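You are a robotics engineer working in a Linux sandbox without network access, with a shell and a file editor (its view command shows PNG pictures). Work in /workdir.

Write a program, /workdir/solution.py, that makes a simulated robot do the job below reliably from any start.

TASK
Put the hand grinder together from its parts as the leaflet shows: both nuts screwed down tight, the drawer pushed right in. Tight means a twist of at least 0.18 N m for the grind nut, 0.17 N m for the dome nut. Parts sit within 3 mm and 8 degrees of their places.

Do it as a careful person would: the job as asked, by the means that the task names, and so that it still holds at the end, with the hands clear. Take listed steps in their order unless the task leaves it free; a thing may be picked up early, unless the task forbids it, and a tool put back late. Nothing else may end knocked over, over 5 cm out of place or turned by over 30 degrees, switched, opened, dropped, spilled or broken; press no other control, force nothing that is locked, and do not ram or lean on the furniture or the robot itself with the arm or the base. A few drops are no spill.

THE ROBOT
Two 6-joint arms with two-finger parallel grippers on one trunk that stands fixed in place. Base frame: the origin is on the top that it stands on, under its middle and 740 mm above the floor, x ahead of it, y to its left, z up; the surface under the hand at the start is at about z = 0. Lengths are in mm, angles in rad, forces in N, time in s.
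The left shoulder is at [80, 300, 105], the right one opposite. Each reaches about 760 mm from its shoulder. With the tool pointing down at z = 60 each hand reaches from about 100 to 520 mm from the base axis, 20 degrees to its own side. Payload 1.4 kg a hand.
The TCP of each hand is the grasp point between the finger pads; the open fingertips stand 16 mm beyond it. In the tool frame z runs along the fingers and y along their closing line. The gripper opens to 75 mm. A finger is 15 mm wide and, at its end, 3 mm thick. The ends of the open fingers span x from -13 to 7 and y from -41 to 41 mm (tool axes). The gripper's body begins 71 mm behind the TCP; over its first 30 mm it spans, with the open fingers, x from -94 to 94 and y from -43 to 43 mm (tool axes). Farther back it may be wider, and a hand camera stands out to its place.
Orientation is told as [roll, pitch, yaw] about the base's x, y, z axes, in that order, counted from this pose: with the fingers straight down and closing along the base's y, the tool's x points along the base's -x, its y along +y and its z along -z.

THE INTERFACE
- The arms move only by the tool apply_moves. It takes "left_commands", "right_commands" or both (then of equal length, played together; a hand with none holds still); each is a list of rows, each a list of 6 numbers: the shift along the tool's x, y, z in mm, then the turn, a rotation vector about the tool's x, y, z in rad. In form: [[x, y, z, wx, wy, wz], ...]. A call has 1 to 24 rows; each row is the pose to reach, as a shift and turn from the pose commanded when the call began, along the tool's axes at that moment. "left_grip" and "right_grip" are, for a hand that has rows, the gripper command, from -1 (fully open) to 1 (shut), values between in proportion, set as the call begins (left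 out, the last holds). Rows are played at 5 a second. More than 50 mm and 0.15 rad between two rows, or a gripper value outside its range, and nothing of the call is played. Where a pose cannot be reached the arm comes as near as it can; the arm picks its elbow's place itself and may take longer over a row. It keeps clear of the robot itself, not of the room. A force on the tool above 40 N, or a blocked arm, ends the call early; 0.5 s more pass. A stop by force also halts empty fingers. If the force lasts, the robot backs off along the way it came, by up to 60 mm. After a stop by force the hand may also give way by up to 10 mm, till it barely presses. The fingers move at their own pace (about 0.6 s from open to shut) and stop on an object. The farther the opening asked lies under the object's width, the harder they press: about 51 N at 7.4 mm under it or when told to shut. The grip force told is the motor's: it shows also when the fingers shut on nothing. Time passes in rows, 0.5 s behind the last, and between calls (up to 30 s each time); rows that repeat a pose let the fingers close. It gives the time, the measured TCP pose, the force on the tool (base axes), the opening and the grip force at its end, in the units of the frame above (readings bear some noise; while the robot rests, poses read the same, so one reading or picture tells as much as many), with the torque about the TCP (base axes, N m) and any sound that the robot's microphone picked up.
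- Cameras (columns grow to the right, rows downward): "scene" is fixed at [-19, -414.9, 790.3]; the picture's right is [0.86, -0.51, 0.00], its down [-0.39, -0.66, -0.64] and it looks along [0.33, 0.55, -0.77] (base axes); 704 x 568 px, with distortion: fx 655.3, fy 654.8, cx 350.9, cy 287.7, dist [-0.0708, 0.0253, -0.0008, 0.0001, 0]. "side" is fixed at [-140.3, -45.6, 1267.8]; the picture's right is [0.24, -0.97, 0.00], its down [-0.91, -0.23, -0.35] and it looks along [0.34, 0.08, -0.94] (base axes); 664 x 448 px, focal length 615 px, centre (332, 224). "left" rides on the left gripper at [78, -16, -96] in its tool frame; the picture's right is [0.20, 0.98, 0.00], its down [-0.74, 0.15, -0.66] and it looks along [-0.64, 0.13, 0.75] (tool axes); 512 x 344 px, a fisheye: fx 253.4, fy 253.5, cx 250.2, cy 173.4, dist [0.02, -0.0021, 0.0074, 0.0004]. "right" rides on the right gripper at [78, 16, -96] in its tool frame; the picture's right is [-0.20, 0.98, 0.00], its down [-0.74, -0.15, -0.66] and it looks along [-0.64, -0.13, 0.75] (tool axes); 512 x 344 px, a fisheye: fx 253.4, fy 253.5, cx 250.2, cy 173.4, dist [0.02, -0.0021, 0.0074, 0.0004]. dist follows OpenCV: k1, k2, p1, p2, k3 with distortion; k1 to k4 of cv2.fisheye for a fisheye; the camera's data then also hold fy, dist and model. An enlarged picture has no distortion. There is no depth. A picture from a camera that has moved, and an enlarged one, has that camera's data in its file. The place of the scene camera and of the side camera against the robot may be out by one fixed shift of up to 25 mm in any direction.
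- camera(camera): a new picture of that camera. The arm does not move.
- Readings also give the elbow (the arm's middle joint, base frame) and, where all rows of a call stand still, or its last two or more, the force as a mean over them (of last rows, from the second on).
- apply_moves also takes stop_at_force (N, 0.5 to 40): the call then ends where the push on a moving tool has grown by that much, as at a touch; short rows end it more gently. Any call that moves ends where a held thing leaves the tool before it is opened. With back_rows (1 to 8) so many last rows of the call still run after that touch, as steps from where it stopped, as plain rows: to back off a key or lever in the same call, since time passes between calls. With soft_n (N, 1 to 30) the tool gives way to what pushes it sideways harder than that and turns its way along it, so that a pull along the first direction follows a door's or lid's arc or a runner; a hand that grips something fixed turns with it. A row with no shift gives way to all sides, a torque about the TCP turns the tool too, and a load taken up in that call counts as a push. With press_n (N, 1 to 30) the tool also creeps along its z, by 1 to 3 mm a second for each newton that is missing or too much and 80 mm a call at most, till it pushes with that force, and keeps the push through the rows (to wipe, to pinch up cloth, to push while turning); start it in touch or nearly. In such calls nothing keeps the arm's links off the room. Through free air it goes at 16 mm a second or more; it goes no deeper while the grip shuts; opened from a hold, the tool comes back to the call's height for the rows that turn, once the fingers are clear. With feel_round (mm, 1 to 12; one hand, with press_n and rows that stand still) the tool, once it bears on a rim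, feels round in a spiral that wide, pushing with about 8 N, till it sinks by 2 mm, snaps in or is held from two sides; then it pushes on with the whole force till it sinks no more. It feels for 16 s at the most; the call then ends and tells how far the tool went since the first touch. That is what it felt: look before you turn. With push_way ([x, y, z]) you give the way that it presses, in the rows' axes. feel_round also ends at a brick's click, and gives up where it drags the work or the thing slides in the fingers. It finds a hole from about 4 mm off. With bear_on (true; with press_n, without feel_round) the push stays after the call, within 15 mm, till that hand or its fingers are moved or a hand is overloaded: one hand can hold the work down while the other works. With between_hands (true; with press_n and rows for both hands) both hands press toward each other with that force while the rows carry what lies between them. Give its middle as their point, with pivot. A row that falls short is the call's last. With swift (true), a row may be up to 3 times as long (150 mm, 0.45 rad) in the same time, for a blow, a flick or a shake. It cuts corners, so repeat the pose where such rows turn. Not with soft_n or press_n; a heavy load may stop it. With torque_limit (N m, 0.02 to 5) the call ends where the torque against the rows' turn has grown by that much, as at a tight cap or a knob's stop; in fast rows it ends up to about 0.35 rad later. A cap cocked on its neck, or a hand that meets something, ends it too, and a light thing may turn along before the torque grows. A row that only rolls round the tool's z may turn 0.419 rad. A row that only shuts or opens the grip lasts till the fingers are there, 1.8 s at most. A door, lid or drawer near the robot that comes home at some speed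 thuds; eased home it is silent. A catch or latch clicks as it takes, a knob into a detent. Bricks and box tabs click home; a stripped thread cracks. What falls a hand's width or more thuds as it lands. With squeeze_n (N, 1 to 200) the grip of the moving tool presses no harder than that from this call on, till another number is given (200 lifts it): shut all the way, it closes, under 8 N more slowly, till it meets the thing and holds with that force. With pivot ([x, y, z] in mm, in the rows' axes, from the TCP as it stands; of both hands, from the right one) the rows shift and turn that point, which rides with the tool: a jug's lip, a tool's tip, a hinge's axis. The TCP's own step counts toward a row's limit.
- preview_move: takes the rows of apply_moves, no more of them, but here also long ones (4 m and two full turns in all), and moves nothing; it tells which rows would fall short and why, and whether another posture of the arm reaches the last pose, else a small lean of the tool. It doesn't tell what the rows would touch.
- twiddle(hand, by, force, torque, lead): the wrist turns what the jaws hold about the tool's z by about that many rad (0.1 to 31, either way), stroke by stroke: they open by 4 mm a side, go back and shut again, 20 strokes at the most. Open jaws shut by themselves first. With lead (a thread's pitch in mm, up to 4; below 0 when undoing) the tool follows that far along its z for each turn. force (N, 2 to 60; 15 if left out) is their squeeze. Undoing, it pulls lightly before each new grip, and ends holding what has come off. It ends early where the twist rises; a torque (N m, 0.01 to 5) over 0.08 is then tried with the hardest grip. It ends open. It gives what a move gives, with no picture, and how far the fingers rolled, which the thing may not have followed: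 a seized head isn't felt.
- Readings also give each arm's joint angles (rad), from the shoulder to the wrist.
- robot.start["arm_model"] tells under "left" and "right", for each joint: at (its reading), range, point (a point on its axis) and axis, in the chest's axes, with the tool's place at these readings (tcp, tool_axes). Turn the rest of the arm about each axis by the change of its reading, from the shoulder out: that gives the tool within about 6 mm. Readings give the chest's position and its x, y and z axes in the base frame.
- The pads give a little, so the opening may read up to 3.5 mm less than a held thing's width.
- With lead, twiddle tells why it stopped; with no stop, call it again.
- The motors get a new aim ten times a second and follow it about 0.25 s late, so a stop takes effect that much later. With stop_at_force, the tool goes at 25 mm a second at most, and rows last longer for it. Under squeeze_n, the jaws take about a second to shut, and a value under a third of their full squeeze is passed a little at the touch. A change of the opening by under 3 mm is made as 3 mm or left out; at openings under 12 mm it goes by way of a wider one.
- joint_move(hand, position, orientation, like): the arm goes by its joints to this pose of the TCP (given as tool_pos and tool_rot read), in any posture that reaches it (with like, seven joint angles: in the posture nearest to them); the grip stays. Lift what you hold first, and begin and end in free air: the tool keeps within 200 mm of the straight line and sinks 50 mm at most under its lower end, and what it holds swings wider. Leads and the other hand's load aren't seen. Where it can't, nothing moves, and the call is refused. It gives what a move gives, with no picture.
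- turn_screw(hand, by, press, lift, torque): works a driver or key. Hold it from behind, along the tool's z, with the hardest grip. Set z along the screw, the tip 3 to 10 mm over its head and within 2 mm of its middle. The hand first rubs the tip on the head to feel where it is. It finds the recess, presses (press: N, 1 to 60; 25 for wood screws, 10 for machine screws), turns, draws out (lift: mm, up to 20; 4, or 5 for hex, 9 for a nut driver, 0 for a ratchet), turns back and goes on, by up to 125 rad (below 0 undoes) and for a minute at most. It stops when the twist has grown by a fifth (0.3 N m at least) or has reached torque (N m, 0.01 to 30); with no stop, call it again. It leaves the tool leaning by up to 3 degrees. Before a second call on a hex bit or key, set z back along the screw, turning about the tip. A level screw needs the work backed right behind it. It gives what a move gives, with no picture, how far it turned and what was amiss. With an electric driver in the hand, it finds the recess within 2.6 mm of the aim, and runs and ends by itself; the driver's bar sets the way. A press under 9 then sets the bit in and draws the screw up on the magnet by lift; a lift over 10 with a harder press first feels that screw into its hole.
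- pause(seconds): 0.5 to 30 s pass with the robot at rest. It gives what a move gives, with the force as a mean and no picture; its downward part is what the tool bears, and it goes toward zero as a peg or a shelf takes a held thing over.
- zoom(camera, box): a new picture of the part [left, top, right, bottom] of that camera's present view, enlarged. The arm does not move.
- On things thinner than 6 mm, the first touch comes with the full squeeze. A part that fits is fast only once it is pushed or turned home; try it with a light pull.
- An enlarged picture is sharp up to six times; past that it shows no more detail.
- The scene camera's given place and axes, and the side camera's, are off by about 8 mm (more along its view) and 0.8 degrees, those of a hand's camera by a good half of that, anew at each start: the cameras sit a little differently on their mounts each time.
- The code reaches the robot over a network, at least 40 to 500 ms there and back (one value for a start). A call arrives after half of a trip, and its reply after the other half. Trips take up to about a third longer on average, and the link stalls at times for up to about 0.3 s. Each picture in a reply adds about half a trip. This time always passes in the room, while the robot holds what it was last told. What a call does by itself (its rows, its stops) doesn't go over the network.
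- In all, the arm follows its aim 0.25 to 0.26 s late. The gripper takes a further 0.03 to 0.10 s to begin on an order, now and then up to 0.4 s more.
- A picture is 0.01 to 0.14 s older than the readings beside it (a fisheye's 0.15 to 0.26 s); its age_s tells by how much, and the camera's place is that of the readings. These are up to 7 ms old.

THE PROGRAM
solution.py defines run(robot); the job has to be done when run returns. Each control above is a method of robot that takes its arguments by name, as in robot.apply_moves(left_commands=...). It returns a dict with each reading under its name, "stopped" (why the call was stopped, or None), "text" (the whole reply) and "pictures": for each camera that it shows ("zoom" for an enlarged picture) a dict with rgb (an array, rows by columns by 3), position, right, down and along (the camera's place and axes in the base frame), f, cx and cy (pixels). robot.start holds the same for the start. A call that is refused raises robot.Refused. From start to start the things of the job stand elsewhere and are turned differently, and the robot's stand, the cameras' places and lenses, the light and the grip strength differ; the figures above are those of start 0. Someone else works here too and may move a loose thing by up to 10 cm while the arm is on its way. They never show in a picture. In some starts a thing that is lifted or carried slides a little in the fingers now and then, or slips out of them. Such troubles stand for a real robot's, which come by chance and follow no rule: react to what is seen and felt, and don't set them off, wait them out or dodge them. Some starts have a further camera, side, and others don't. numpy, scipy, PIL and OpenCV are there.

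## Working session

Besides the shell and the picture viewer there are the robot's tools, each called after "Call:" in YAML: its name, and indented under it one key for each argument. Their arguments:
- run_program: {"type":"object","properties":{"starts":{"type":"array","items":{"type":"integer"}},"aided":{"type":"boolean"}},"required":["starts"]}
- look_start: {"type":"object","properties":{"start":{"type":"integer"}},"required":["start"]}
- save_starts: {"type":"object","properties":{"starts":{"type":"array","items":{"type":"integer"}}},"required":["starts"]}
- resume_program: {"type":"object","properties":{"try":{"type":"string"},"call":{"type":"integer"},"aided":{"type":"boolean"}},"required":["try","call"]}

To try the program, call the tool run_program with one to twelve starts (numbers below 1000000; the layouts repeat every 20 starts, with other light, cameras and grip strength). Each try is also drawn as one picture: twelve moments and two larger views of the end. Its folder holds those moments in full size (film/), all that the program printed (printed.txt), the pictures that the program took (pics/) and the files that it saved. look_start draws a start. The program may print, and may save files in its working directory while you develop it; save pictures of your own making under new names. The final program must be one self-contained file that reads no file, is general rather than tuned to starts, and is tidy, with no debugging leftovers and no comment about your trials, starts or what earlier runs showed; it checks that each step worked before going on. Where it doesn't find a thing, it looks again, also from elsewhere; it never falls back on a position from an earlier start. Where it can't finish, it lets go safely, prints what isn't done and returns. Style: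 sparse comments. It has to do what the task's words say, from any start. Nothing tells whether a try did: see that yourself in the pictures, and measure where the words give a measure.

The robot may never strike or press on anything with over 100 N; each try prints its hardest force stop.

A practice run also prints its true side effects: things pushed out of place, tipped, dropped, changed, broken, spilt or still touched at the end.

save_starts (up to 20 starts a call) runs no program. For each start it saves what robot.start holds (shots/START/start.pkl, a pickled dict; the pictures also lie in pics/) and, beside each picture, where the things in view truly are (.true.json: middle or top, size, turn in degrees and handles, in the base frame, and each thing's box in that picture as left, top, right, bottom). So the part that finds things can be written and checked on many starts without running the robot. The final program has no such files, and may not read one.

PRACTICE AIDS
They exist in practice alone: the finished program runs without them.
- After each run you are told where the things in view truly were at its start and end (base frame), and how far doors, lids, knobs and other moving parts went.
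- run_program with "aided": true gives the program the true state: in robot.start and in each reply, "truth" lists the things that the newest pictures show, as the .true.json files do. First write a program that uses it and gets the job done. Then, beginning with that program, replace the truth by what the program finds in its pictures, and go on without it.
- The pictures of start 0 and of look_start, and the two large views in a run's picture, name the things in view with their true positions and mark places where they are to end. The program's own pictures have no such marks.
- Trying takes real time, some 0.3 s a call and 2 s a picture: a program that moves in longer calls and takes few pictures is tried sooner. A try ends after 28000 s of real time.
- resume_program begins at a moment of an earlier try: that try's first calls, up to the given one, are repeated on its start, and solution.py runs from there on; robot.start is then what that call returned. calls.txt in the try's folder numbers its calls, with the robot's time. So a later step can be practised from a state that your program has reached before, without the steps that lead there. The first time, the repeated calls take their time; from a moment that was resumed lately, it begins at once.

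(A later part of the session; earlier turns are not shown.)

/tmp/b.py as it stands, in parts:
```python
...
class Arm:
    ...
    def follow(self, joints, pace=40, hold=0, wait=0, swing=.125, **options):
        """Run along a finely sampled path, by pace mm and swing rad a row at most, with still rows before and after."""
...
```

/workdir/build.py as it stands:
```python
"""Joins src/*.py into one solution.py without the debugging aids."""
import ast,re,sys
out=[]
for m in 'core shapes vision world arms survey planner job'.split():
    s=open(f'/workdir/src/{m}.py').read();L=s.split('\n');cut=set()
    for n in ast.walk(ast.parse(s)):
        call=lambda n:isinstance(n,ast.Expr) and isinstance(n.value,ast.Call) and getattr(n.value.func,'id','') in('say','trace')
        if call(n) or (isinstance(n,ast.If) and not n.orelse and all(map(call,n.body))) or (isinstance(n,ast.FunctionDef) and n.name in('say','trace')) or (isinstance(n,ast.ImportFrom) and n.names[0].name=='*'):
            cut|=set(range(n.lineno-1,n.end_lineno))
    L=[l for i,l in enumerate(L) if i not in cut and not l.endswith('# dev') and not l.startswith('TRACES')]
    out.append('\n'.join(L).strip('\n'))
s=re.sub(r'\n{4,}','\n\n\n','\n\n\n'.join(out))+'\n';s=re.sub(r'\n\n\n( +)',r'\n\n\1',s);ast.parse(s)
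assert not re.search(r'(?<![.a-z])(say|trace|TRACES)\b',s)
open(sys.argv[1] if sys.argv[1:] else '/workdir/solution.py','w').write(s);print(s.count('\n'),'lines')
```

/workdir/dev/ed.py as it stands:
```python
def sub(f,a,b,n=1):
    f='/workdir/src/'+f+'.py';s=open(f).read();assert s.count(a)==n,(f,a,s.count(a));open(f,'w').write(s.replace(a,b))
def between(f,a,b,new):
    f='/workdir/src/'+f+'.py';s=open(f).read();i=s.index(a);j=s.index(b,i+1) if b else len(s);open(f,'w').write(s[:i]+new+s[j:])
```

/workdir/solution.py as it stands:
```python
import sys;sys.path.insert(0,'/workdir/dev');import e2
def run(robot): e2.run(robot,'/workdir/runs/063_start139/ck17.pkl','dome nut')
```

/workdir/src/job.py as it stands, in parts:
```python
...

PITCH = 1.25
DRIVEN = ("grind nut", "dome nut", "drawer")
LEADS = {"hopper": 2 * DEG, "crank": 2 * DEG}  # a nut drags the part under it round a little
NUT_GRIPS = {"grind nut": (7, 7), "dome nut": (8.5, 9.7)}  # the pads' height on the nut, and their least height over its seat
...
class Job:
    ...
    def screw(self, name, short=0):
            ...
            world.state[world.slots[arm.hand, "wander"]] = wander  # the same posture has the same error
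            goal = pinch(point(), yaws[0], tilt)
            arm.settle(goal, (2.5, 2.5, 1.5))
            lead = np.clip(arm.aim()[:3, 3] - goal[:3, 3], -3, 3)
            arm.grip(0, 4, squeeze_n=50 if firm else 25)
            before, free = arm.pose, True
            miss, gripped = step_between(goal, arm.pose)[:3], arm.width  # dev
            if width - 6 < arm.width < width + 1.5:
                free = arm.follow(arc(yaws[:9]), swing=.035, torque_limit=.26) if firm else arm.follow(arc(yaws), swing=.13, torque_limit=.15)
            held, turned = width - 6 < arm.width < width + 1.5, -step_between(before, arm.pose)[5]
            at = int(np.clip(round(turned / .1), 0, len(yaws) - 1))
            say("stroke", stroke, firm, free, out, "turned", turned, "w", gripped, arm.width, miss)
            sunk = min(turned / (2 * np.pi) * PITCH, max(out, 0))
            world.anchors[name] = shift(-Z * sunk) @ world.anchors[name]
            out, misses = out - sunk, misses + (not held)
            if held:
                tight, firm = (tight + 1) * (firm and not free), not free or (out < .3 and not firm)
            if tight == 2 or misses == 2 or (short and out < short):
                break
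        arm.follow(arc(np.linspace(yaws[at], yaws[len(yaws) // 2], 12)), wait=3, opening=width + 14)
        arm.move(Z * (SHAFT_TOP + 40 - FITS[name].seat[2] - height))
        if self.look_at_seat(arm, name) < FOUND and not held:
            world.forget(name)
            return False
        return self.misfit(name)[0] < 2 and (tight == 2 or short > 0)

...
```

```bash
cd /workdir; PYTHONPATH=dev python3 - <<'E'
from ed import *
sub('job','''                free = arm.follow(arc(yaws[:9]), swing=.035, torque_limit=.26) if firm else arm.follow(arc(yaws), swing=.13, torque_limit=.15)
''','''                span, swing, limit = (yaws[:9], .035, TIGHTENING[tight]) if firm else (yaws, .13, .15)
                free = arm.follow(arc(span), swing=swing, torque_limit=limit)
''')
sub('job','''                tight, firm = (tight + 1) * (firm and not free), not free or (out < .3 and not firm)
            if tight == 2 or''','''                tight = tight + 1 if tight == 2 or (firm and not free) else 0
                firm = not free or (out < .3 and not firm)
            if tight == 3 or''')
sub('job','(tight == 2 or short > 0)','(tight >= 2 or short > 0)')
sub('job','''PITCH = 1.25
''','''PITCH = 1.25
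TIGHTENING = .26, .26, .32  # N m: a nut has to stop two strokes, and a third adds a margin
''')
E
python3 build.py; python3 dev/lint.py | tail -5; sed -n 1,480p solution.py
```

```text
2034 lines
unused globals set()
unused attrs set()
unknown attrs {'WANDER'}
longest [139, 140, 142, 144, 148] double blanks in class 0
import collections
import contextlib
import copy
import itertools
import cv2
import numpy as np
from scipy.spatial.transform import Rotation

# ---------------------------------------------------------------- geometry

X, Y, Z = np.eye(3)
SAME = np.eye(4)
DOWN = np.diag([-1., 1, -1, 1])


def first(pair):
    return pair[0]


def norm(v):
    return np.linalg.norm(v, axis=-1)


def unit(v):
    return v / (norm(v)[..., None] + 1e-12)


def wrap(angle, period=2 * np.pi):
    return (angle + period / 2) % period - period / 2


def shift(v):
    v = np.asarray(v, float)
    T = np.tile(SAME, v.shape[:-1] + (1, 1))
    T[..., :3, 3] = v
    return T


def spin(axis, angle):
    angle = np.asarray(angle, float)[..., None, None]
    K = np.zeros((4, 4))
    K[:3, :3] = np.cross(np.eye(3), axis)
    return SAME + np.sin(angle) * K + (1 - np.cos(angle)) * (K @ K)


def inv(T):
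    back = np.tile(SAME, T.shape[:-2] + (1, 1))
    back[..., :3, :3] = np.swapaxes(T[..., :3, :3], -1, -2)
    back[..., :3, 3:] = -back[..., :3, :3] @ T[..., :3, 3:]
    return back


def apply(T, points):
    """Points through one pose, or an (n, 3) array of them through a stack of poses."""
    origin = T[:3, 3] if T.ndim == 2 else T[..., None, :3, 3]
    return np.asarray(points, float) @ np.swapaxes(T[..., :3, :3], -1, -2) + origin


def nudge(T, centre, step):
    """Move T by step[:3] and turn it about centre by the rotation vector step[3:]."""
    return shift(centre + step[:3]) @ spin(unit(step[3:]), norm(step[3:])) @ shift(-centre) @ T


def step_between(A, B, point=np.zeros(3)):
    """The nudge that takes A to B, about a point given in their own frame."""
    return np.r_[apply(B, point) - apply(A, point), Rotation.from_matrix(B[:3, :3] @ A[:3, :3].T).as_rotvec()]


def heading(v):
    return np.arctan2(v[..., 1], v[..., 0])


def slant(v):
    return np.arccos(np.clip(v[..., 2], -1, 1))


def pointing(yaw, tilt):
    """A tool whose fingers lean by tilt towards yaw, the camera trailing."""
    return spin(Z, yaw) @ spin(Y, -np.asarray(tilt)) @ DOWN


# ---------------------------------------------------------------- kinematics

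SIDES = {"left": 1, "right": -1}
LOWEST = np.array([-2.5, -1.535, .48, -1.535, -1.535, -2.059])
HIGHEST = np.array([2.5, 2.059, 3.054, 1.535, 1.535, 2.059])
AXES = (Z, Y, Y, Y, X, Z)
LINKS = np.array([(20, 0, 105), (0, 0, 264), (-60, 0, 245), (0, 0, 74.06), (0, 0, 0), (44, 0, 166.3)])


def arm_base(hand):
    return np.array([60., 300 * SIDES[hand], 0])


def link_frames(hand, q):
    """The frames at the base, shoulder, elbow, wrist joints and tool."""
    frames = [shift(arm_base(hand) + 0 * q[..., :3])]
    for i, (axis, link) in enumerate(zip(AXES, LINKS)):
        frames.append(frames[-1] @ spin(axis, q[..., i]) @ shift(link))
    return frames


def solve_joints(hand, T):
    """Joint angles for tool poses; nan where out of reach."""
    wrist = T[..., :3, 3] - T[..., :3, :3] @ LINKS[5] - arm_base(hand)
    swing = heading(wrist)
    M = spin(Z, -swing) @ T
    pitch = np.arctan2(M[..., 0, 2], M[..., 2, 2]) % (2 * np.pi)
    out = norm(wrist[..., :2]) - LINKS[0, 0] - LINKS[3, 2] * np.sin(pitch)
    high = wrist[..., 2] - LINKS[0, 2] - LINKS[3, 2] * np.cos(pitch)
    upper, fore = norm(LINKS[1:3])
    cosine = (out**2 + high**2 - upper**2 - fore**2) / (2 * upper * fore)
    bend = np.arccos(np.where(np.abs(cosine) < .985, cosine, np.nan))
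    shoulder = np.arctan2(out, high) - np.arctan2(fore * np.sin(bend), upper + fore * np.cos(bend))
    elbow = bend + np.arctan2(-LINKS[2, 0], LINKS[2, 2])
    lean, roll = np.arcsin(np.clip(-M[..., 1, 2], -1, 1)), np.arctan2(M[..., 1, 0], M[..., 1, 1])
    return np.stack([swing, shoulder, elbow, pitch - shoulder - elbow, lean, roll], -1)


def joint_room(q):
    return np.nan_to_num(np.minimum(q - LOWEST, HIGHEST - q).min(-1), nan=-9)


def read_tool(reply, hand):
    roll, pitch, yaw = reply[hand + "_tool_rot"]
    return shift(reply[hand + "_tool_pos"]) @ spin(Z, yaw) @ spin(Y, pitch) @ spin(X, roll) @ DOWN


# ---------------------------------------------------------------- shapes


class Piece:
    """A simple solid: a grid of surface points, an inside test and a hull (frame, half sizes, radius)."""

    touchy = False

    def moved(self, T):
        twin = copy.copy(self)
        twin.back, twin.grid, twin.hull = self.back @ inv(T), apply(T, self.grid), (T @ self.hull[0], self.hull[1])
        return twin


class Turned(Piece):
    """A solid of revolution from its (radius, height) outline."""

    def __init__(self, outline, frame=SAME):
        outline = np.array(outline, float)
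        self.back, self.low = inv(frame), outline[:, 1].min() - 1
        cells = np.round((outline - [0, self.low]) * 4).astype(np.int32)
        raster = np.zeros((cells[:, 1].max() + 6, cells[:, 0].max() + 6), np.uint8)
        self.raster = cv2.erode(cv2.fillPoly(raster, [cells], 1), np.ones((3, 3), np.uint8))
        around = np.arange(48) * 2 * np.pi / 48
        r, z = outline.T[:, :, None]
        self.grid = apply(frame, np.dstack([r * np.cos(around), r * np.sin(around), z + 0 * around]))
        self.hull = frame @ shift(Z * (z.max() + z.min()) / 2), np.array([0, 0, np.ptp(z) / 2, r.max()])

    def holds(self, points):
        p = apply(self.back, points)
        col = np.minimum(norm(p[..., :2]) * 4 + .5, self.raster.shape[1] - 1).astype(int)
        row = np.clip((p[..., 2] - self.low) * 4 + .5, 0, self.raster.shape[0] - 1).astype(int)
        return self.raster[row, col] > 0


class Loft(Piece):
    """A solid through rectangles (x0, x1, y0, y1, z) of rising z."""

    def __init__(self, rows, frame=SAME):
        self.rows, self.back = np.array(rows, float), inv(frame)
        grid = self.rows[:, [[1, 3, 4], [0, 3, 4], [0, 2, 4], [1, 2, 4]]]
        self.grid = apply(frame, np.vstack([0 * grid[:1] + grid[0].mean(0), grid, 0 * grid[:1] + grid[-1].mean(0)]))
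        low, high = grid.min((0, 1)), grid.max((0, 1))
        self.hull = frame @ shift((low + high) / 2), np.r_[(high - low) / 2, 0]

    def holds(self, points):
        x, y, z = np.moveaxis(apply(self.back, points), -1, 0)
        levels = self.rows[:, 4]
        x0, x1, y0, y1 = (np.interp(z, levels, side) if np.ptp(side) else side[0] for side in self.rows.T[:4])
        return (x > x0 + .3) & (x < x1 - .3) & (y > y0 + .3) & (y < y1 - .3) & (z > levels[0] + .3) & (z < levels[-1] - .3)


def block(x0, x1, y0, y1, z0, z1, frame=SAME):
    return Loft([(x0, x1, y0, y1, z0), (x0, x1, y0, y1, z1)], frame)


def tube(bore, radius, z0, z1, inner=.8, outer=.8):
    return Turned([(bore + inner, z0), (radius - outer, z0), (radius, z0 + outer), (radius, z1 - outer),
                   (radius - outer, z1), (bore + inner, z1), (bore, z1 - inner), (bore, z0 + inner)])


def grid_edges(v):
    """Rows of start, end and the normals of the two faces that meet there."""
    beside, above = np.roll(v, -1, 1), np.roll(v, -1, 0)
    normal = unit(np.cross(np.roll(above, -1, 1) - v, above - beside))
    rings = np.dstack([v, beside, normal, np.roll(normal, 1, 0)])
    sides = np.dstack([v, above, normal, np.roll(normal, 1, 1)])
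    e = np.vstack([rings.reshape(-1, 12), sides.reshape(-1, 12)])
    bent = np.abs(e[:, 6:9] - e[:, 9:]).max(1) > 1e-4
    return e[bent & (norm(e[:, :3] - e[:, 3:6]) > .05) & (norm(e[:, 6:9]) > .5) & (norm(e[:, 9:]) > .5)]


class Shape:
    def __init__(self, pieces):
        self.pieces = pieces
        edges = np.vstack([grid_edges(piece.grid) for piece in pieces])
        count = np.ceil(norm(edges[:, 3:6] - edges[:, :3]) / 5).astype(int)
        index = np.concatenate([np.arange(n) for n in count])[:, None]
        edges = np.repeat(edges, count, 0)
        self.span = (edges[:, 3:6] - edges[:, :3]) / np.repeat(count, count)[:, None]
        self.start = edges[:, :3] + index * self.span
        self.faces = edges[:, 6:].reshape(-1, 2, 3)
        self.sharp = self.faces.prod(1).sum(1) < .8
        self.middle = (self.start.min(0) + self.start.max(0)) / 2
        self.radius = norm(self.start - self.middle).max()


def screened(pieces, points, eye):
    """Which points lie behind any of the pieces, seen from the eye."""
    hidden = np.zeros(len(points), bool)
    if not len(points):
        return hidden
    ray, frames, sizes = unit(eye - points), *(np.array(column) for column in zip(*(piece.hull for piece in pieces)))
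    half = (sizes[:, :3] + sizes[:, 3:] * [1, 1, 0])[:, None]
    p, d = (points - frames[:, None, :3, 3]) @ frames[:, :3, :3], ray @ frames[:, :3, :3] + 1e-9
    a, b = (-half - p) / d, (half - p) / d
    near, far = np.maximum(np.minimum(a, b).max(2), .6), np.minimum(np.maximum(a, b).min(2), norm(eye - points))
    for k in np.flatnonzero((near < far).any(1)):
        i = np.flatnonzero((near[k] < far[k]) & ~hidden)
        depth = near[k, i, None] + (far - near)[k, i, None] * np.linspace(.01, .99, 20)
        hidden[i] = pieces[k].holds(points[i, None] + ray[i, None] * depth[..., None]).any(1)
    return hidden


SHAFT_TOP = 166
BOARD = np.array([250, 140, 10])
BODY = [
    block(-63, 63, -56, 63, 3, 14), block(-52, -30.3, -52, 52, 13.9, 50.1), block(30.3, 52, -52, 52, 13.9, 50.1),
    block(-52, 52, 42, 52, 13.9, 50.1), block(-56.7, 56.7, -52, 56.7, 50, 63.5), block(-40, 40, -40, 40, 0, 4),
    Turned([(22.5, 63.4), (29, 63.4), (29, 70.5), (27.8, 71.7), (23.7, 71.7), (22.5, 70.5)]),
    Turned([(0, 60), (3.9, 60), (3.9, SHAFT_TOP - 1), (2.9, SHAFT_TOP), (0, SHAFT_TOP)]),
    *(Turned([(0, 62.5), (3, 62.5), (3, 64.1), (0, 64.6)], shift((x, y, 0))) for x in (-44, 44) for y in (-42.3, 42.3))]
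DRAWER_FRONT = block(-36, 36, -7.2, 0, 0, 40.3)
PIECES = {
    "body": BODY,
    "cone burr": [Turned([(5.27, 0), (14.2, 0), (14.4, 10.2), (9.1, 22), (5.27, 22), (4.27, 21), (4.27, 1)])],
    "ring burr": [tube(15.1, 21.75, 0, 20, 1.2, 1.1)],
    "hopper": [
        Turned([(23.7, 0), (28.3, 0), (28.3, 12.1), (32.1, 15.5), (43.6, 37.8), (43.6, 38.2), (40.5, 38.2), (23.7, 15.5)]),
        block(-40, 40, -4.83, 4.83, 32.45, 36.65), tube(5.3, 10, 30.6, 52, .7, .9)],
    "grind nut": [tube(4.27, 14.8, 0, 10, .85, .85)],
    "lock ring": [tube(4.33, 10, 0, 10)],
    "crank": [
        tube(4.07, 11.4, 0, 11.8, .6), block(9, 91.5, -5.8, 5.8, .57, 3.3),
        Turned([(0, 3), (5, 3), (6.8, 12), (11.56, 21.7), (11.9, 28.5), (10.8, 32.1), (5, 35.5), (0, 36)], shift(X * 84))],
    "dome nut": [Turned([
        (5, 0), (11.1, 0), (11.85, .8), (11.85, 12.3),
        *((11.2 * np.cos(a), 11.7 + 8.3 * np.sin(a)) for a in np.linspace(0, np.pi / 2, 8)), (0, 13), (4.2, 13), (4.2, .8)])],
    "drawer": [
        block(-29.1, -25.6, 0, 88.4, 0, 32.9), block(25.6, 29.1, 0, 88.4, 0, 32.9), block(-29.1, 29.1, 84.9, 88.4, 0, 32.9),
        block(-29.1, 29.1, 0, 88.4, 0, 4), DRAWER_FRONT,
        Turned([(0, 0), (4, 0), (4, 11.8), (8.7, 12.9), (8.7, 19.9), (7.7, 21), (0, 21)], shift((0, -7.2, 21.5)) @ spin(X, np.pi / 2))],
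    "board": [block(-BOARD[0], BOARD[0], -BOARD[1], BOARD[1], 0, BOARD[2])],
    "leaflet": [block(-210, 210, 0, 3, 0, 297, spin(X, -.47))],
}
PIECES["crank"][-1].touchy = True  # on the shaft, a brush against its knob turns the crank
PARTS = list(PIECES)[:-2]
TRUNK = Turned([(0, 0), (55, 0), (55, 60), (30, 60), (30, 500), (0, 500)])
TURRET = Turned([(0, 0), (46, 0), (46, 140), (0, 140)])
PADS = np.array([2, 0, 13])
# a finger's cross-sections: x0, x1, inner and outer face beyond the opening, z
FINGER = np.array([(-62, 7.8, 3.2, 28, -63), (-59.8, 7.6, 3.2, 22.7, -47.3), (-28, 7.3, .8, 7.45, -10.6), (-4.6, 7, 0, 2.8, 16)])


def finger_pieces(width, sections=FINGER):
    return [Loft([(x0, x1, *sorted(side * (width / 2 + np.array(faces))), z) for x0, x1, *faces, z in sections]) for side in (-1, 1)]


def arm_pieces(hand, frames, width):
    tool, aside = frames[6], -16 * SIDES[hand]
    return [piece.moved(tool) for piece in finger_pieces(width)] + [
        block(-94, 15, -60, 60, -101, -70, tool), block(-80, -8, -38, 38, -166, -100, tool),
        block(-38, 38, -45, 45, -74, 38, frames[4]), block(-35, 35, -38, 38, -245, 35, frames[3]),
        block(-35, 100, -45, 45, -290, -200, frames[3]), block(-42, 42, -42, 42, -300, 0, frames[2]),
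        TURRET.moved(frames[0]), block(-38, 38, -102, 102, 0, 12, frames[0]),
        block(15, 100, aside - 22, aside + 22, -120, -78, tool)]


def hand_balls(hand, width):
    """Rows of x, y, z, radius that cover the hand, the fingers first."""
    balls = []
    for z, count in ((14.6, 2), (6, 3), (-10, 3), (-29, 3), (-47, 3), (-60, 3)):
        x0, x1, inner, outer = (np.interp(z, FINGER[:, 4], column) for column in FINGER.T[:4])
        r = (outer - inner) / 2
        balls += [(x, side * (width / 2 + inner + r), z, r) for x in np.linspace(x0 + r, x1 - r, count) for side in (-1, 1)]
    balls += [(x, y, -88, 19) for x in (-77, -52, -27, -2) for y in (-42, -14, 14, 42)]
    balls += [(x, -.2 * x * SIDES[hand], -100, r) for x, r in ((25, 16), (50, 16), (80, 26))]
    return np.array(balls + [(-44, 0, -130, 42), (-44, 0, -166, 42)])


def hull_distance(points, frame, size):
    """Signed distance to a box or upright cylinder: half sizes and radius."""
    d = np.abs((points - frame[:3, 3]) @ frame[:3, :3]) - size[:3]
    flat = norm(np.maximum(d[..., :2], 0)) + np.minimum(d[..., :2].max(-1), 0) - size[3]
    return np.hypot(np.maximum(flat, 0), np.maximum(d[..., 2], 0)) + np.minimum(np.maximum(flat, d[..., 2]), 0)


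def rod_distance(points, a, b):
    along = (b - a)[..., None, :]
    p = points - a[..., None, :]
    return norm(p - along * np.clip((p * along).sum(-1) / (along**2).sum(-1), 0, 1)[..., None])


# ---------------------------------------------------------------- matching shapes to pictures

FAINT = .03


def camera_pose(picture):
    u, _, vt = np.linalg.svd(np.array([picture["right"], picture["down"], picture["along"]], float).T)
    T = shift(picture["position"])
    T[:3, :3] = u @ vt
    return T


def to_pixels(picture, c):
    """Points in a camera's axes to pixels of its picture."""
    k = picture.get("dist")
    if picture.get("model") == "fisheye":
        t = np.arctan2(norm(c[..., :2]), c[..., 2])
        xy = unit(c[..., :2]) * (t * (1 + k[0] * t**2 + k[1] * t**4 + k[2] * t**6 + k[3] * t**8))[..., None]
    else:
        xy = c[..., :2] / np.maximum(c[..., 2:], 1e-3)
        if k is not None:
            x, y = np.clip(xy[..., 0], -1.2, 1.2), np.clip(xy[..., 1], -1.2, 1.2)
            r2 = x * x + y * y
            g = 1 + k[0] * r2 + k[1] * r2**2 + k[4] * r2**3
            xy = np.stack([x * g + 2 * k[2] * x * y + k[3] * (r2 + 2 * x * x), y * g + k[2] * (r2 + 2 * y * y) + 2 * k[3] * x * y], -1)
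    return xy * [picture["f"], picture.get("fy", picture["f"])] + [picture["cx"], picture["cy"]]


def resample(picture, rays):
    """The picture's colours along a grid of rays, and where it has them."""
    uv = (to_pixels(picture, rays) - .5).astype(np.float32)
    rgb = picture["rgb"]
    valid = (uv > 2).all(-1) & (uv < np.array(rgb.shape[1::-1]) - 3).all(-1) & (rays[..., 2] > 0)
    coarse = np.median(norm(np.diff(uv, axis=1))[valid[:, 1:]]) if valid[:, 1:].any() else 1
    if coarse > 1.2:
        rgb = cv2.GaussianBlur(rgb, (0, 0), .45 * coarse)
    return cv2.remap(rgb, uv[..., 0], uv[..., 1], cv2.INTER_CUBIC, borderMode=cv2.BORDER_REPLICATE), valid


def tones(rgb):
    """Log colours with their hue brought out."""
    tone = np.log(rgb.astype(np.float32) + 20)
    return tone + 1.5 * (tone - tone.mean(2, keepdims=True))


class View:
    """A pinhole cut-out of a picture that shows `reach` mm round a target."""

    def __init__(self, picture, camera, target, reach, size, screen=None):
        self.eye, self.size, self.screen = camera[:3, 3], size, screen
        z = unit(target - self.eye)
        x = unit(np.cross(z, camera[:3, 1]))
        self.pose = shift(self.eye)
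        self.pose[:3, :3] = np.c_[x, np.cross(z, x), z]
        self.back, self.mid = inv(self.pose), (size - 1) / 2
        self.f = size / 2 * max(norm(target - self.eye) / reach, .8)
        self.scale = self.f / norm(target - self.eye)
        g = (np.arange(size) - self.mid) / self.f
        rays = np.dstack([*np.meshgrid(g, g), np.ones((size, size))]) @ self.pose[:3, :3].T @ camera[:3, :3]
        self.rgb, self.valid = resample(picture, rays)
        self.tone = tones(self.rgb)
        self.slopes, self.edge_maps = {}, []

    def project(self, points):
        c = apply(self.back, points)
        return c[..., :2] / np.maximum(c[..., 2:], 1) * self.f + self.mid

    def gradient(self, blur):
        if blur not in self.slopes:
            smooth = cv2.GaussianBlur(self.tone, (0, 0), blur)
            self.slopes[blur] = [cv2.Sobel(smooth, -1, *d, scale=blur / 8) for d in ((1, 0), (0, 1))]
        return self.slopes[blur]

    def shows(self, uv):
        i = np.round(uv).astype(int)
        inside = ((i >= 0) & (i < self.size)).all(-1)
        i = np.clip(i, 0, self.size - 1)
        return inside & self.valid[i[..., 1], i[..., 0]]

    def exposure(self, shape, T):
        """The share of a shape's bulk that is in plain view."""
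        points = apply(T, np.random.default_rng(0).choice(shape.start, (2, 150)).mean(0))
        return np.mean(self.shows(self.project(points)) & ~self.screen(points, self.eye))

    def samples(self, shape, T, most=600):
        """Points on the shape's visible edges, with their pixels, normals and weights."""
        eye = apply(inv(T), self.eye)
        front = ((eye - shape.start)[:, None] * shape.faces).sum(2) > 0
        rim = front[:, 0] != front[:, 1]
        i = np.flatnonzero(rim | (shape.sharp & front[:, 0]))
        a, b = (self.project(apply(T, p)) for p in (shape.start[i], shape.start[i] + shape.span[i]))
        length = norm(b - a) * (self.shows(a) | self.shows(b))
        total = np.r_[0, np.cumsum(length)]
        spacing = max(3, total[-1] / most)
        along = np.arange(spacing / 2, total[-1], spacing)
        k = np.searchsorted(total, along) - 1
        points = shape.start[i[k]] + shape.span[i[k]] * ((along - total[k]) / length[k])[:, None]
        normal = unit((b - a)[k])[:, ::-1] * [1, -1]
        placed = apply(T, points)
        uv = self.project(placed)
        keep = np.flatnonzero(self.shows(uv) & ~screened(shape.pieces, points, eye))
        if self.screen:
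            aside = normal[keep] @ self.pose[:3, :2].T * norm(placed[keep] - self.eye)[:, None] * 2.5 / self.f
            keep = keep[~self.screen(np.vstack([placed[keep] + aside, placed[keep] - aside]), self.eye).reshape(2, -1).any(0)]
        return points[keep], uv[keep], normal[keep], np.where(rim[i[k[keep]]], 1, .5) * spacing / 3

    def edge_peaks(self, uv, normal, span, blur):
        """Offsets and strengths of the picture's edges along each normal."""
        d = np.arange(-span, span + 1)
        tangent = normal[:, ::-1] * [1, -1]
        at = uv[:, None] + normal[:, None] * d[:, None]
        rows = [(at + tangent[:, None] * k).astype(np.float32) for k in (-2, 0, 2)]
        gx, gy = (np.mean([cv2.remap(g, m[..., 0], m[..., 1], cv2.INTER_LINEAR) for m in rows], 0) for g in self.gradient(blur))
        across, along = (norm(gx * v[:, 0, None, None] + gy * v[:, 1, None, None]) for v in (normal, tangent))
        a, b, c = across[:, :-2], across[:, 1:-1], across[:, 2:]
        peak = (b > a) & (b >= c) & self.shows(at[:, 1:-1])
        offset = d[1:-1] + np.where(peak, (a - c) / (2 * (a - 2 * b + c) - 1e-9), 0)
        e = np.maximum(b - 1.5 * along[:, 1:-1], 0) ** 2
        return offset, peak * e / (e + FAINT**2)

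    def match(self, shape, T, span):
        """Shift a shape across the view, by span mm at most, to where most of its edges are."""
        if not self.edge_maps:
            gx, gy = self.gradient(1.3)
            for a in np.arange(8) * np.pi / 8:
                c, s = np.float32(np.cos(a)), np.float32(np.sin(a))
                e = np.maximum(norm(gx * c + gy * s) - 1.2 * norm(gy * c - gx * s), 0) ** 2
                e = (e / (e + FAINT**2) * self.valid).astype(np.float32)
                self.edge_maps.append(np.pad(e - .6 * cv2.blur(e, (15, 15)), self.size))
        span = min(int(span * self.scale) + 1, self.size // 2)
        _, uv, normal, weight = self.samples(shape, T, 250)
        bins = np.round(heading(normal) * 8 / np.pi).astype(int) % 8
        score = np.zeros((2 * span + 1,) * 2, np.float32)
        for b, (u, v), w in zip(bins, np.round(uv).astype(int) + self.size - span, weight):
            cv2.scaleAdd(self.edge_maps[b][v:v + 2 * span + 1, u:u + 2 * span + 1], float(w), score, score)
        _, best, _, at = cv2.minMaxLoc(score)
        turn = np.cross(Z, np.r_[(np.array(at) - span) / self.f, 0]) * (best > 0)
        return best / (weight.sum() + 10), nudge(T, self.eye, np.r_[0, 0, 0, self.pose[:3, :3] @ turn])

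    def fit(self, shape, T, prior, doubt, spreads=(4, 2, 1.2)):
        """Slide a shape from T onto the edges, held to the prior pose with covariance doubt.

        Gives the share of its edges that were found, the pose, and the information on that pose."""
        stiffness = np.linalg.inv(doubt)
        for spread in spreads:
            points, uv, normal, weight = self.samples(shape, T)
            if weight.sum() < 8:
                return 0., T, np.zeros((6, 6))
            offset, strength = self.edge_peaks(uv, normal, int(2.5 * spread) + 2, 1.6 if spread > 3 else 1.1)
            for sigma in np.geomspace(spread, max(spread / 2, .7), 6):
                centre, p = apply(T, shape.middle), apply(T, points)
                c = apply(self.back, p)
                gap = offset - ((self.project(p) - uv) * normal).sum(1)[:, None]
                share = strength * np.exp(-gap**2 / (2 * sigma**2))
                move = np.c_[normal, -(normal * c[:, :2]).sum(1) / c[:, 2]] * (self.f / c[:, 2:]) @ self.pose[:3, :3].T
                J = np.c_[move, np.cross(p - centre, move)]
                w = .3 * weight / (share.sum(1) + .15) / sigma**2
                information = J.T @ (J * (w * share.sum(1))[:, None])
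                pull = J.T @ (w * (share * gap).sum(1)) - stiffness @ step_between(prior, T, shape.middle)
                T = nudge(T, centre, 1.2 * np.linalg.solve(information + stiffness, pull))
        return weight @ (strength * np.exp(-gap**2 / 2)).max(1) / (weight.sum() + 5), T, information


# ---------------------------------------------------------------- what is known

DEG = np.pi / 180
FOUND = .42
LEVEL = np.array([1, 1, 0, 0, 0, 1])
```

```bash
cd /workdir; sed -n 480,960p solution.py
```

```text
class Trouble(Exception):
    """A step could not be done."""


def spreads(mm, degrees):
    return np.r_[np.broadcast_to(mm, 3), np.broadcast_to(degrees, 3) * DEG]


def twist(step, centre=np.zeros(3)):
    return nudge(SAME, centre, step)


class World:
    """The places of things and the errors of arms and cameras, kept in one Kalman filter."""

    WANDER = spreads(1, .25)

    def __init__(self, robot):
        self.robot, self.lenses = robot, robot.start["pictures"]
        self.state, self.doubt, self.slots = np.zeros(0), np.zeros((0, 0)), {}
        self.shapes = {name: Shape(pieces) for name, pieces in PIECES.items()}
        self.anchors, self.holders, self.joints, self.commands, self.widths, self.mounts = {}, {}, {}, {}, {}, {}
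        for name, picture in self.lenses.items():
            self.mounts[name] = camera_pose(picture)
        for hand in SIDES:
            self.mounts[hand] = inv(read_tool(robot.start, hand)) @ self.mounts[hand]
        self.reset_errors()
        self.note(robot.start)

    def reset_errors(self, *cameras):
        for name in cameras or self.lenses:
            self.reset((name, "camera"), spreads([3.5, 3.5, 6], .5) if name in SIDES else spreads(18, .7))
            if name in SIDES:
                self.reset((name, "joints"), np.array([1, 1, 1.2, 2.8, 1.6, 1.6]) * DEG)
                self.reset((name, "base"), spreads([9, 6, 6], [.5, 1, .1]))
                self.reset((name, "tool"), spreads(2, .3))
                self.reset((name, "wander"), self.WANDER)

    def reset(self, key, spread):
        if key not in self.slots:
            self.slots[key] = np.arange(6) + len(self.state)
            self.state, self.doubt = np.pad(self.state, (0, 6)), np.pad(self.doubt, (0, 6))
        i = self.slots[key]
        self.state[i] = self.doubt[i] = self.doubt[:, i] = 0
        self.doubt[i, i] = spread**2

    def transform(self, key, M):
        i = self.slots[key]
        self.state[i], self.doubt[i] = M @ self.state[i], M @ self.doubt[i]
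        self.doubt[:, i] = self.doubt[:, i] @ M.T

    def loosen(self, key, spread):
        self.doubt[self.slots[key], self.slots[key]] += spread**2

    def loosen_along(self, key, step):
        self.doubt[np.ix_(self.slots[key], self.slots[key])] += np.outer(step, step)

    def let_swivel(self, name, degrees):
        """Allow for a held thing having turned about the pads."""
        lever = self.middle(name) - apply(self.tool(self.holders[name]), PADS)
        for axis in X, Y, Z:
            self.loosen_along(name, np.r_[np.cross(axis, lever), axis] * degrees * DEG)

    def value(self, key):
        return self.state[self.slots[key]]

    def put(self, name, T, spread, holder=None):
        self.anchors[name], self.holders[name] = inv(self.carrier(holder)) @ T, holder
        self.reset(name, spread)

    def forget(self, name):
        self.anchors.pop(name, None)

    def note(self, reply):
        """Take in the readings. A stop of either hand makes the measured poses of both the commanded ones."""
        self.reply = reply
        for hand in SIDES:
            if reply.get("stopped"):
                self.commands[hand] = read_tool(reply, hand)
            self.widths[hand] = reply[hand + "_width"]
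            self.note_tool(hand, read_tool(reply, hand))

    def note_tool(self, hand, reading):
        """A hand's unexplained error is forgotten as it moves; that of its load turns along with it."""
        q = solve_joints(hand, reading)
        if np.isnan(q).any():
            raise Trouble(f"the {hand} arm is stretched out")
        before, self.joints[hand] = self.joints.get(hand, q), q
        kept = np.exp(-max(norm(q - before) - .004, 0) / .6)
        self.transform((hand, "wander"), kept * np.eye(6))
        self.loosen((hand, "wander"), self.WANDER * np.sqrt(1 - kept**2))
        for name in self.anchors:
            if self.holders[name] == hand:
                turn = reading @ inv(link_frames(hand, before)[-1])
                self.transform(name, np.kron(np.eye(2), turn[:3, :3]))

    def arm_errors(self, hand):
        return twist(self.value((hand, "base")), arm_base(hand)), twist(self.value((hand, "tool")) + self.value((hand, "wander")))

    def frames(self, hand, q):
        base, tool = self.arm_errors(hand)
        frames = [base @ frame for frame in link_frames(hand, q + self.value((hand, "joints")))]
        return frames[:-1] + [frames[-1] @ tool]

    def joints_for(self, hand, T):
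        base, tool = self.arm_errors(hand)
        return solve_joints(hand, inv(base) @ T @ inv(tool)) - self.value((hand, "joints"))

    def tool(self, hand):
        return self.frames(hand, self.joints[hand])[-1]

    def camera(self, name):
        T = self.mounts[name] @ twist(self.value((name, "camera")))
        return self.tool(name) @ T if name in SIDES else T

    def carrier(self, holder):
        return self.tool(holder) if holder in SIDES else self.pose(holder) if holder else SAME

    def pose(self, name):
        T = self.carrier(self.holders[name]) @ self.anchors[name]
        return nudge(T, apply(T, self.shapes[name].middle), self.value(name))

    def middle(self, name):
        return apply(self.pose(name), self.shapes[name].middle)

    def pieces(self, name, T):
        return [piece.moved(T) for piece in self.shapes[name].pieces]

    def solids(self, without=()):
        """All that stands about, by name, as pieces in the base frame."""
        found = {hand: arm_pieces(hand, self.frames(hand, self.joints[hand]), self.widths[hand]) for hand in SIDES}
        found.update({name: self.pieces(name, self.pose(name)) for name in self.anchors}, trunk=[TRUNK])
        return {name: pieces for name, pieces in found.items() if name not in without}

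    def screen(self, camera, without=()):
        """A test of which points the camera cannot see."""
        solids = self.solids({"board", *without})
        if camera in solids:
            solids[camera].pop()
        if "fingers" in without:
            del solids[self.holders["fingers"]][:2]
        pieces = sum(solids.values(), [])
        return lambda points, eye: screened(pieces, points, eye)

    def picture(self, camera, target=None, reach=None):
        """A new picture, enlarged on a target if one is given; None if that is out of view."""
        if target is None:
            picture = self.robot.camera(camera=camera)["pictures"][camera]
        else:
            lens, c = self.lenses[camera], apply(inv(self.camera(camera)), target)
            size, uv = np.array(lens["rgb"].shape[1::-1]), to_pixels(lens, c)
            half = max(lens["f"] * np.arctan(1.15 * reach / norm(c)), size[1] / 10)
            box = np.clip([uv - half, uv + half], 0, size).astype(int)
            if c[2] < 0 or (box[1] - box[0]).min() < half:
                return None
            picture = self.robot.zoom(camera=camera, box=box.ravel().tolist())["pictures"]["zoom"]
        if camera in SIDES:
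            self.note_tool(camera, camera_pose(picture) @ inv(self.mounts[camera]))
        return picture

    def sensitivity(self, viewer, name):
        """How a thing seems to move, from a camera or another thing, with each entry of the state."""
        frame = self.camera if viewer in self.mounts else self.pose
        T, middle, placed = self.pose(name), self.shapes[name].middle, frame(viewer)
        J = np.zeros((6, len(self.state)))
        for key, slot in self.slots.items():
            if key in (name, viewer, self.holders[name]) or key[0] in (viewer, self.holders[name]):
                for i in slot:
                    self.state[i] += 1e-4
                    J[:, i] = step_between(T, placed @ inv(frame(viewer)) @ self.pose(name), middle) / 1e-4
                    self.state[i] -= 1e-4
        return J

    def leeway(self, viewer, name):
        J = self.sensitivity(viewer, name)
        return J @ self.doubt @ J.T

    def uncertainty(self, name, viewer):
        return np.sqrt(np.linalg.eigvalsh(self.leeway(viewer, name)[:3, :3])[-1])

    def absorb(self, J, news, noise):
        gain = self.doubt @ J.T @ np.linalg.inv(J @ self.doubt @ J.T + noise)
        self.state += gain @ news
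        self.doubt -= gain @ J @ self.doubt
        self.doubt = (self.doubt + self.doubt.T) / 2

    def update(self, camera, name, T, information, focus, breadth, whole, score):
        """Take in that a camera saw a thing, or a part of it, at T. False if that is not to be believed."""
        J, shape = self.sensitivity(camera, name), self.shapes[name]
        sight = focus - self.camera(camera)[:3, 3]
        noise = np.diag(spreads(.1 + norm(sight) / 2000, .1 + 12 / shape.radius) ** 2)
        noise[:3, :3] += np.outer(sight, sight) * (.004 + .15 / breadth) ** 2
        noise += np.linalg.inv(information + np.diag(spreads(100, 300) ** -2))
        news = step_between(self.pose(name), T, shape.middle)

        def surprise():
            return news @ np.linalg.solve(J @ self.doubt @ J.T + noise, news)

        plain, holder, far = score > .6 or name == "board", self.holders[name], spreads(norm(news[:3]) / 2, .3)
        if plain and surprise() > 30:
            near = camera in SIDES and holder in (None, "body", camera)
            large = score > .66 and shape.radius > 40 and holder in SIDES
            if name in PARTS and whole and (near or large):
                self.loosen(name, np.abs(news) * (LEVEL if name == "body" else 1))
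            elif name in ("body", "board"):
                self.loosen((camera, "wander" if camera in SIDES else "camera"), far)
            elif large:
                self.loosen((holder, "camera" if camera == holder else "base"), far)
        if surprise() > (40 if plain else 15):
            return False
        self.absorb(J, news, noise)
        return True

    def beyond_board(self, points):
        return (np.abs(apply(inv(self.pose("board")), points)[..., :2]) - BOARD[:2]).max(-1)

    def drop(self, name, T, margin=-2):
        """How far a thing at T is above the board or the table."""
        points = apply(T, self.shapes[name].start)
        return (points[:, 2] - BOARD[2] * (self.beyond_board(points) < margin)).min()

    def laid(self, name, T):
        return shift(-Z * self.drop(name, T)) @ T

    def rest(self, name):
        """Take in that a thing lies on something, and lies flat, as far as it seems to."""
        T, slot = self.pose(name), self.slots[name]
        turn = np.cross(T[:3, 2], Z * np.sign(T[2, 2]))
        flat = norm(turn) < min(7 * DEG, 3.5 / self.shapes[name].radius + 2 * DEG)
        level = nudge(T, self.middle(name), np.r_[0, 0, 0, turn * flat])
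        near, far = sorted((self.drop(name, level, margin) for margin in (-8, 5)), key=abs)
        slack = 3 * np.sqrt(self.doubt[slot[2], slot[2]]) + 1
        rows = np.flatnonzero([0, 0, abs(near) < slack and (abs(far - near) < 1 or abs(far) > slack), flat, flat])
        noise = np.diag(spreads(.4 if flat else 1.5, .2)[rows] ** 2)
        self.absorb(np.eye(len(self.state))[slot[rows]], np.r_[0, 0, -near, turn][rows], noise)

    def measure(self, camera, picture, name, focus=None, reach=None, least=FOUND, effort=1):
        """Fit a thing near where it is expected and take the result in. Gives the fit's score."""
        if picture is None:
            return 0.
        shape, prior, leeway = self.shapes[name], self.pose(name), self.leeway(camera, name)
        placed, screen = self.camera(camera), self.screen(camera, [name])
        span = 3 * np.sqrt(np.linalg.eigvalsh(leeway[:3, :3])[-1]) + 2
        doubt = 3 * leeway + np.diag(spreads(1, 1) ** 2)
        focus, reach, whole = apply(prior, shape.middle) if focus is None else focus, reach or shape.radius, focus is None
        view = View(picture, placed, focus, reach + span, 160, screen)
        vague = effort > 1 or min(reach, shape.radius) * np.sqrt(np.trace(leeway[3:, 3:])) * view.scale > 1.5
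        steps = [np.zeros(6), *np.random.default_rng(0).multivariate_normal(np.zeros(6), 2 * leeway, 30 * effort * vague)]
        guesses = sorted((view.match(shape, nudge(prior, self.middle(name), step), span) for step in steps), key=first)
        rough = sorted((view.fit(shape, T, prior, doubt, (3, 1.5)) for _, T in guesses[-4 * effort:]), key=first)
        size = int(np.clip(2.2 * reach * picture["f"] / norm(focus - placed[:3, 3]), 120, 240 + 2 * reach))
        view = View(picture, placed, apply(rough[-1][1] @ inv(prior), focus), 1.1 * reach + 1, min(size, 440), screen)

        def merit(fit):
            stray = step_between(prior, fit[1], shape.middle)
            return fit[0] - .005 * min(stray @ np.linalg.solve(leeway + np.diag(spreads(.5, .2) ** 2), stray), 30)

        score, T, information = max((view.fit(shape, T, prior, doubt) for _, T, _ in rough[-effort**2:]), key=merit)
        if score < least:
            return score
        breadth = np.sqrt(2 * np.linalg.eigvalsh(np.cov(view.samples(shape, T)[1].T))[0] + 1) / view.scale
        return score * self.update(camera, name, T, information, focus, breadth, whole, score)

    def look(self, camera, name, least=FOUND):
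        """Measure a thing in a picture of its own."""
        picture = self.picture(camera, self.middle(name), self.shapes[name].radius + 3 * self.uncertainty(name, camera) + 3)
        return self.measure(camera, picture, name, least=least)

    def measure_fingers(self, camera, picture, hand):
        """Tie a camera to the fingers that its picture shows."""
        self.shapes["fingers"] = shape = Shape(finger_pieces(self.widths[hand], FINGER[1:]))
        shape.span[shape.start[:, 2] < -46] = 0
        own = camera == hand
        self.put("fingers", self.tool(hand), spreads(.1, .05) if own else spreads(.5, 1), hand)
        score = self.measure(camera, picture, "fingers", least=.62 if own else .5, effort=4 if self.uncertainty("fingers", camera) > 3 else 1)
        self.forget("fingers")
        return score


# ---------------------------------------------------------------- moving an arm

LOOKOUTS = np.array([(.45, -.6, 1.7, 1.35, .85, -1.8), (-.63, -.27, 1.66, 1.45, -.2, 1.75),
                     (-.39, -.95, 2.06, 1.43, -.58, 1.64), (-.12, -.56, 1.62, 1.43, .72, -1.84)])
STIFFNESS = np.array([80, 80, 80, 6.7, 6.7, 6.7])  # N m per rad
SWEEP = np.array([350, 400, 400, 220, 170, 100])  # mm that the hand moves per rad
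TIPS = 10


class Arm:
    daring = 0

    def __init__(self, world, hand):
        self.world, self.hand, self.setbacks, self.rng = world, hand, 0, np.random.default_rng(0)
        self.lookouts = LOOKOUTS * [SIDES[hand], 1, 1, 1, SIDES[hand], SIDES[hand]]
        self.take_command()

    @property
    def pose(self):
        return self.world.tool(self.hand)

    @property
    def command(self):
        return self.world.commands[self.hand]

    @property
    def width(self):
        return self.world.widths[self.hand]

    @property
    def load(self):
        return next((name for name in self.world.anchors if self.world.holders[name] == self.hand), None)

    def take_command(self):
        """Rows count from the commanded pose, so make that pose known."""
        self.world.commands[self.hand] = read_tool(self.world.reply, self.hand)
        angles = Rotation.from_matrix((self.command @ DOWN)[:3, :3]).as_euler("xyz")
        with contextlib.suppress(self.world.robot.Refused):
            self.world.note(self.world.robot.joint_move(hand=self.hand, position=self.command[:3, 3].tolist(), orientation=angles.tolist()))

    def aim(self):
        return self.world.frames(self.hand, solve_joints(self.hand, self.command))[-1]

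    def bearing(self, tools, force):
        """The postures to ask for, so that the soft joints reach these poses while the pads exert a force."""
        q = self.world.joints_for(self.hand, tools)
        *frames, tool = link_frames(self.hand, q)
        pads = apply(tool, [PADS])[:, 0]
        levers = [np.cross(frame[:, :3, :3] @ axis, pads - frame[:, :3, 3]) for frame, axis in zip(frames, AXES)]
        return q + (levers @ force).T / 1000 / STIFFNESS

    def play(self, joints, opening=None, **options):
        """Run through postures, one a row. False if that was cut short."""
        if np.isnan(joints).any():
            raise Trouble(f"the {self.hand} arm cannot reach")
        poses = link_frames(self.hand, np.clip(joints, LOWEST + .005, HIGHEST - .005))[-1]
        if opening is not None:
            options[self.hand + "_grip"] = float(np.clip(1 - opening / 37.5, -1, 1))
        for i in range(0, len(poses), 24):
            options[self.hand + "_commands"] = [step_between(SAME, inv(self.command) @ T).tolist() for T in poses[i:i + 24]]
            reply = self.world.robot.apply_moves(**options)
            self.world.commands[self.hand] = poses[i:i + 24][-1]
            self.world.note(reply)
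            if "commanded pose is now the measured" in reply["text"]:
                if "left the tool" in reply["text"] and self.load:
                    self.world.forget(self.load)
                    raise Trouble(f"a part slipped out of the {self.hand} hand")
                return False
            if reply["stopped"] or "out of reach" in reply["text"]:
                self.take_command()
                self.setbacks += 1
                raise Trouble(f"the {self.hand} arm fell short")
        return True

    def follow(self, joints, pace=40, hold=0, wait=0, swing=.125, **options):
        """Run along a finely sampled path, by pace mm and swing rad a row at most, with still rows before and after."""
        joints = np.vstack([solve_joints(self.hand, self.command), joints])
        T = link_frames(self.hand, joints)[-1]
        turn = np.arccos(np.clip(((T[1:, :3, :3] * T[:-1, :3, :3]).sum((1, 2)) - 1) / 2, -1, 1))
        rows = np.r_[0, np.cumsum(np.maximum(norm(np.diff(T[:, :3, 3], axis=0)) / pace, turn / swing) + 1e-9)]
        if np.isnan(rows).any():
            raise Trouble(f"the {self.hand} arm cannot reach")
        marks = np.r_[[0] * wait, np.linspace(0, rows[-1], int(rows[-1]) + 2)[1:], [rows[-1]] * hold]
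        return self.play(np.array([np.interp(marks, rows, column) for column in joints.T]).T, **options)

    def glide(self, T, pace=15, **options):
        """Go straight to a pose."""
        start = self.aim()
        step = step_between(start, T)
        line = np.array([nudge(start, start[:3, 3], step * t) for t in np.linspace(0, 1, 9)[1:]])
        return self.follow(self.world.joints_for(self.hand, line), pace, **options)

    def move(self, by, **options):
        return self.glide(shift(by) @ self.aim(), **options)

    def grip(self, opening, rows=4, **options):
        return self.follow(solve_joints(self.hand, self.command), hold=rows, opening=opening, **options)

    def settle(self, T, within=(.8, .8, 1), tries=5):
        """Work the tool onto a pose against the joints' friction."""
        for _ in range(tries):
            miss, aim = step_between(self.pose, T), self.aim()
            if (np.abs(miss[:3]) < within).all() and norm(miss[3:]) < DEG:
                return
            lead = step_between(T, aim) + .7 * miss
            if not self.glide(nudge(T, T[:3, 3], np.clip(lead, -spreads(9, 3), spreads(9, 3))), pace=3, hold=1):
                return

    def gaps(self, q, width, solids=None, touch=(), laden=False):
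        """The free space round the arm in each posture. The fingertips may come close to what is in `touch`."""
        world, balls = self.world, hand_balls(self.hand, width)
        balls[:, 3] += .05 * np.clip(8 - balls[:, 2], 0, 100)
        shy = .3 * np.clip(-10 - balls[:, 2], 0, 55)
        frames = world.frames(self.hand, q)
        foot, shoulder, elbow, wrist = (frame[:, :3, 3] for frame in frames[:4])
        points = apply(frames[-1], balls[:-2, :3])
        own = np.min([rod_distance(points, *rod) for rod in ((foot, shoulder), (shoulder, elbow), (elbow, wrist))], 0)
        gaps = (own - balls[:-2, 3] - 56).min(1)
        if laden and self.load:
            outline = apply(inv(self.pose) @ world.pose(self.load), world.shapes[self.load].start)
            outline = outline[np.unique(np.floor(outline / 12), axis=0, return_index=True)[1]]
            balls = np.vstack([balls, np.c_[outline, np.full(len(outline), 2)]])
        forearm = elbow[:, None] + (wrist - elbow)[:, None] * np.linspace(0, 1, 5)[:, None]
        points, radii = np.hstack([apply(frames[-1], balls[:, :3]), forearm]), np.r_[balls[:, 3], [55] * 5]
        near = np.where(np.arange(len(radii)) < TIPS, 8, 1)
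        shy = np.pad(shy, (0, len(radii) - len(shy)))
        gaps = np.minimum(gaps, ((points[..., 2] - radii) * (near if touch else 1)).min(1))
        for name, pieces in (solids or world.solids([self.load])).items():
            for piece in pieces * (name != self.hand):
                close = hull_distance(frames[-1][:, :3, 3], *piece.hull) < (600 if name in (*SIDES, "trunk") else 230)
                height = piece.hull[0][2, 3]
                berth = (name in SIDES) * ((32 if height > 260 else 6) + 4 * min(self.setbacks, 4)) + shy * (piece.touchy and height > 140)
                free = (hull_distance(points[close], *piece.hull) - radii - berth) * (near if name in touch else 1)
                gaps[close] = np.minimum(gaps[close], free.min(1, initial=999))
        return gaps + self.daring

    def way_out(self, q, width, steps):
        """Postures that lead from a tight spot to where there is more room."""
        path = [q]
        for _ in range(steps):
            moves = np.vstack([0 * q, 14 * unit(self.rng.normal(size=(100, 6))) / SWEEP])
            options = np.clip(path[-1] + moves, LOWEST + .04, HIGHEST - .04)
            path.append(options[np.minimum(self.gaps(options, width, laden=True), 45).argmax()])

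    def detour(self, start, goal, width, widening):
        """A clear path in joint space, as short as random tries find it; None if they find none."""
        ends = self.gaps(np.array([start, goal]), width, laden=True)
        detours = [[], [self.lookouts[0]]]
        for _ in range(150):
            rise = self.rng.normal(0, [.2, .3, .25, .25, .2, .3]) * self.rng.uniform(.2, 1.3) - [0, .15, 0, 0, 0, 0]
            detours += [[start + (goal - start) * self.rng.uniform() + rise], [start + rise, goal + rise]]
        paths = [np.array([start, *np.clip(np.reshape(vias, (-1, 6)), LOWEST + .04, HIGHEST - .04), goal]) for vias in detours]
        legs = [norm(np.diff(path, axis=0) * SWEEP) for path in paths]
        for i in np.argsort([leg.sum() + 20 * len(leg) for leg in legs]):
            done = np.r_[0, np.cumsum(legs[i])]
            marks = np.linspace(0, done[-1], int(done[-1] / 12) + 2)
            q = np.array([np.interp(marks, done, column) for column in paths[i].T]).T
            need = np.minimum(np.minimum(ends[0] - 2 + widening * marks, ends[1] - 2 + widening * marks[::-1]), 22)
            if not np.isnan(solve_joints(self.hand, link_frames(self.hand, q)[-1])).any():
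                if all((self.gaps(q[k], width, laden=True) > need[k]).all() for k in (slice(2, None, 5), slice(None))):
                    return q
        return None

    def route(self, goal, width):
        for steps, widening in ((0, .08), (5, .08), (14, .08), (14, .01), (4, .02)):
            out, back = (self.way_out(q, width, steps) for q in (solve_joints(self.hand, self.command), goal))
            between = self.detour(out[-1], back[-1], width, widening)
            if between is not None:
                return np.vstack([out, between, back[::-1]])
        raise Trouble(f"no clear way for the {self.hand} arm")

    def travel(self, goal, opening=None):
        """Go to a pose or a posture round whatever is in the way."""
        q = goal if goal.ndim == 1 else self.world.joints_for(self.hand, goal)
        if joint_room(q) < 0:
            raise Trouble(f"the {self.hand} arm cannot reach")
        if norm(q - self.world.joints[self.hand]) > .03 or opening is not None:
            path = self.route(q, max(self.width, opening or 0))
            if not self.follow(path, 30 if self.load else 42, hold=1, opening=opening):
                raise Trouble(f"the {self.hand} arm was stopped on its way")

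    def park(self, lookout=0):
        self.travel(self.lookouts[lookout], None if self.load or self.width > 72 else 75)

    def withdraw(self):
        """Go a short way straight to where there is most room."""
        ways = np.array([80 * spin(Z, a)[:3, 0] + Z * rise for a in np.arange(12) * np.pi / 6 for rise in (10, 40)])
        line = shift(ways[:, None] * np.linspace(.2, 1, 5)[:, None]) @ self.aim()
        q = self.world.joints_for(self.hand, line.reshape(-1, 4, 4))
        gaps = np.where(joint_room(q) > 0, self.gaps(np.nan_to_num(q), self.width), -999).reshape(-1, 5)
        if gaps[:, 0].max() < 60:
            self.move(ways[gaps.sum(1).argmax()])

    def rise(self):
        """Go straight up till there is room."""
        q = self.world.joints_for(self.hand, shift(Z * np.arange(0, 140, 10)[:, None]) @ self.aim())
        q = q[np.cumprod(joint_room(q) > .02) > 0]
        if len(q):
            self.move(Z * 10 * np.minimum(self.gaps(q, self.width, laden=True), 20).argmax())
```

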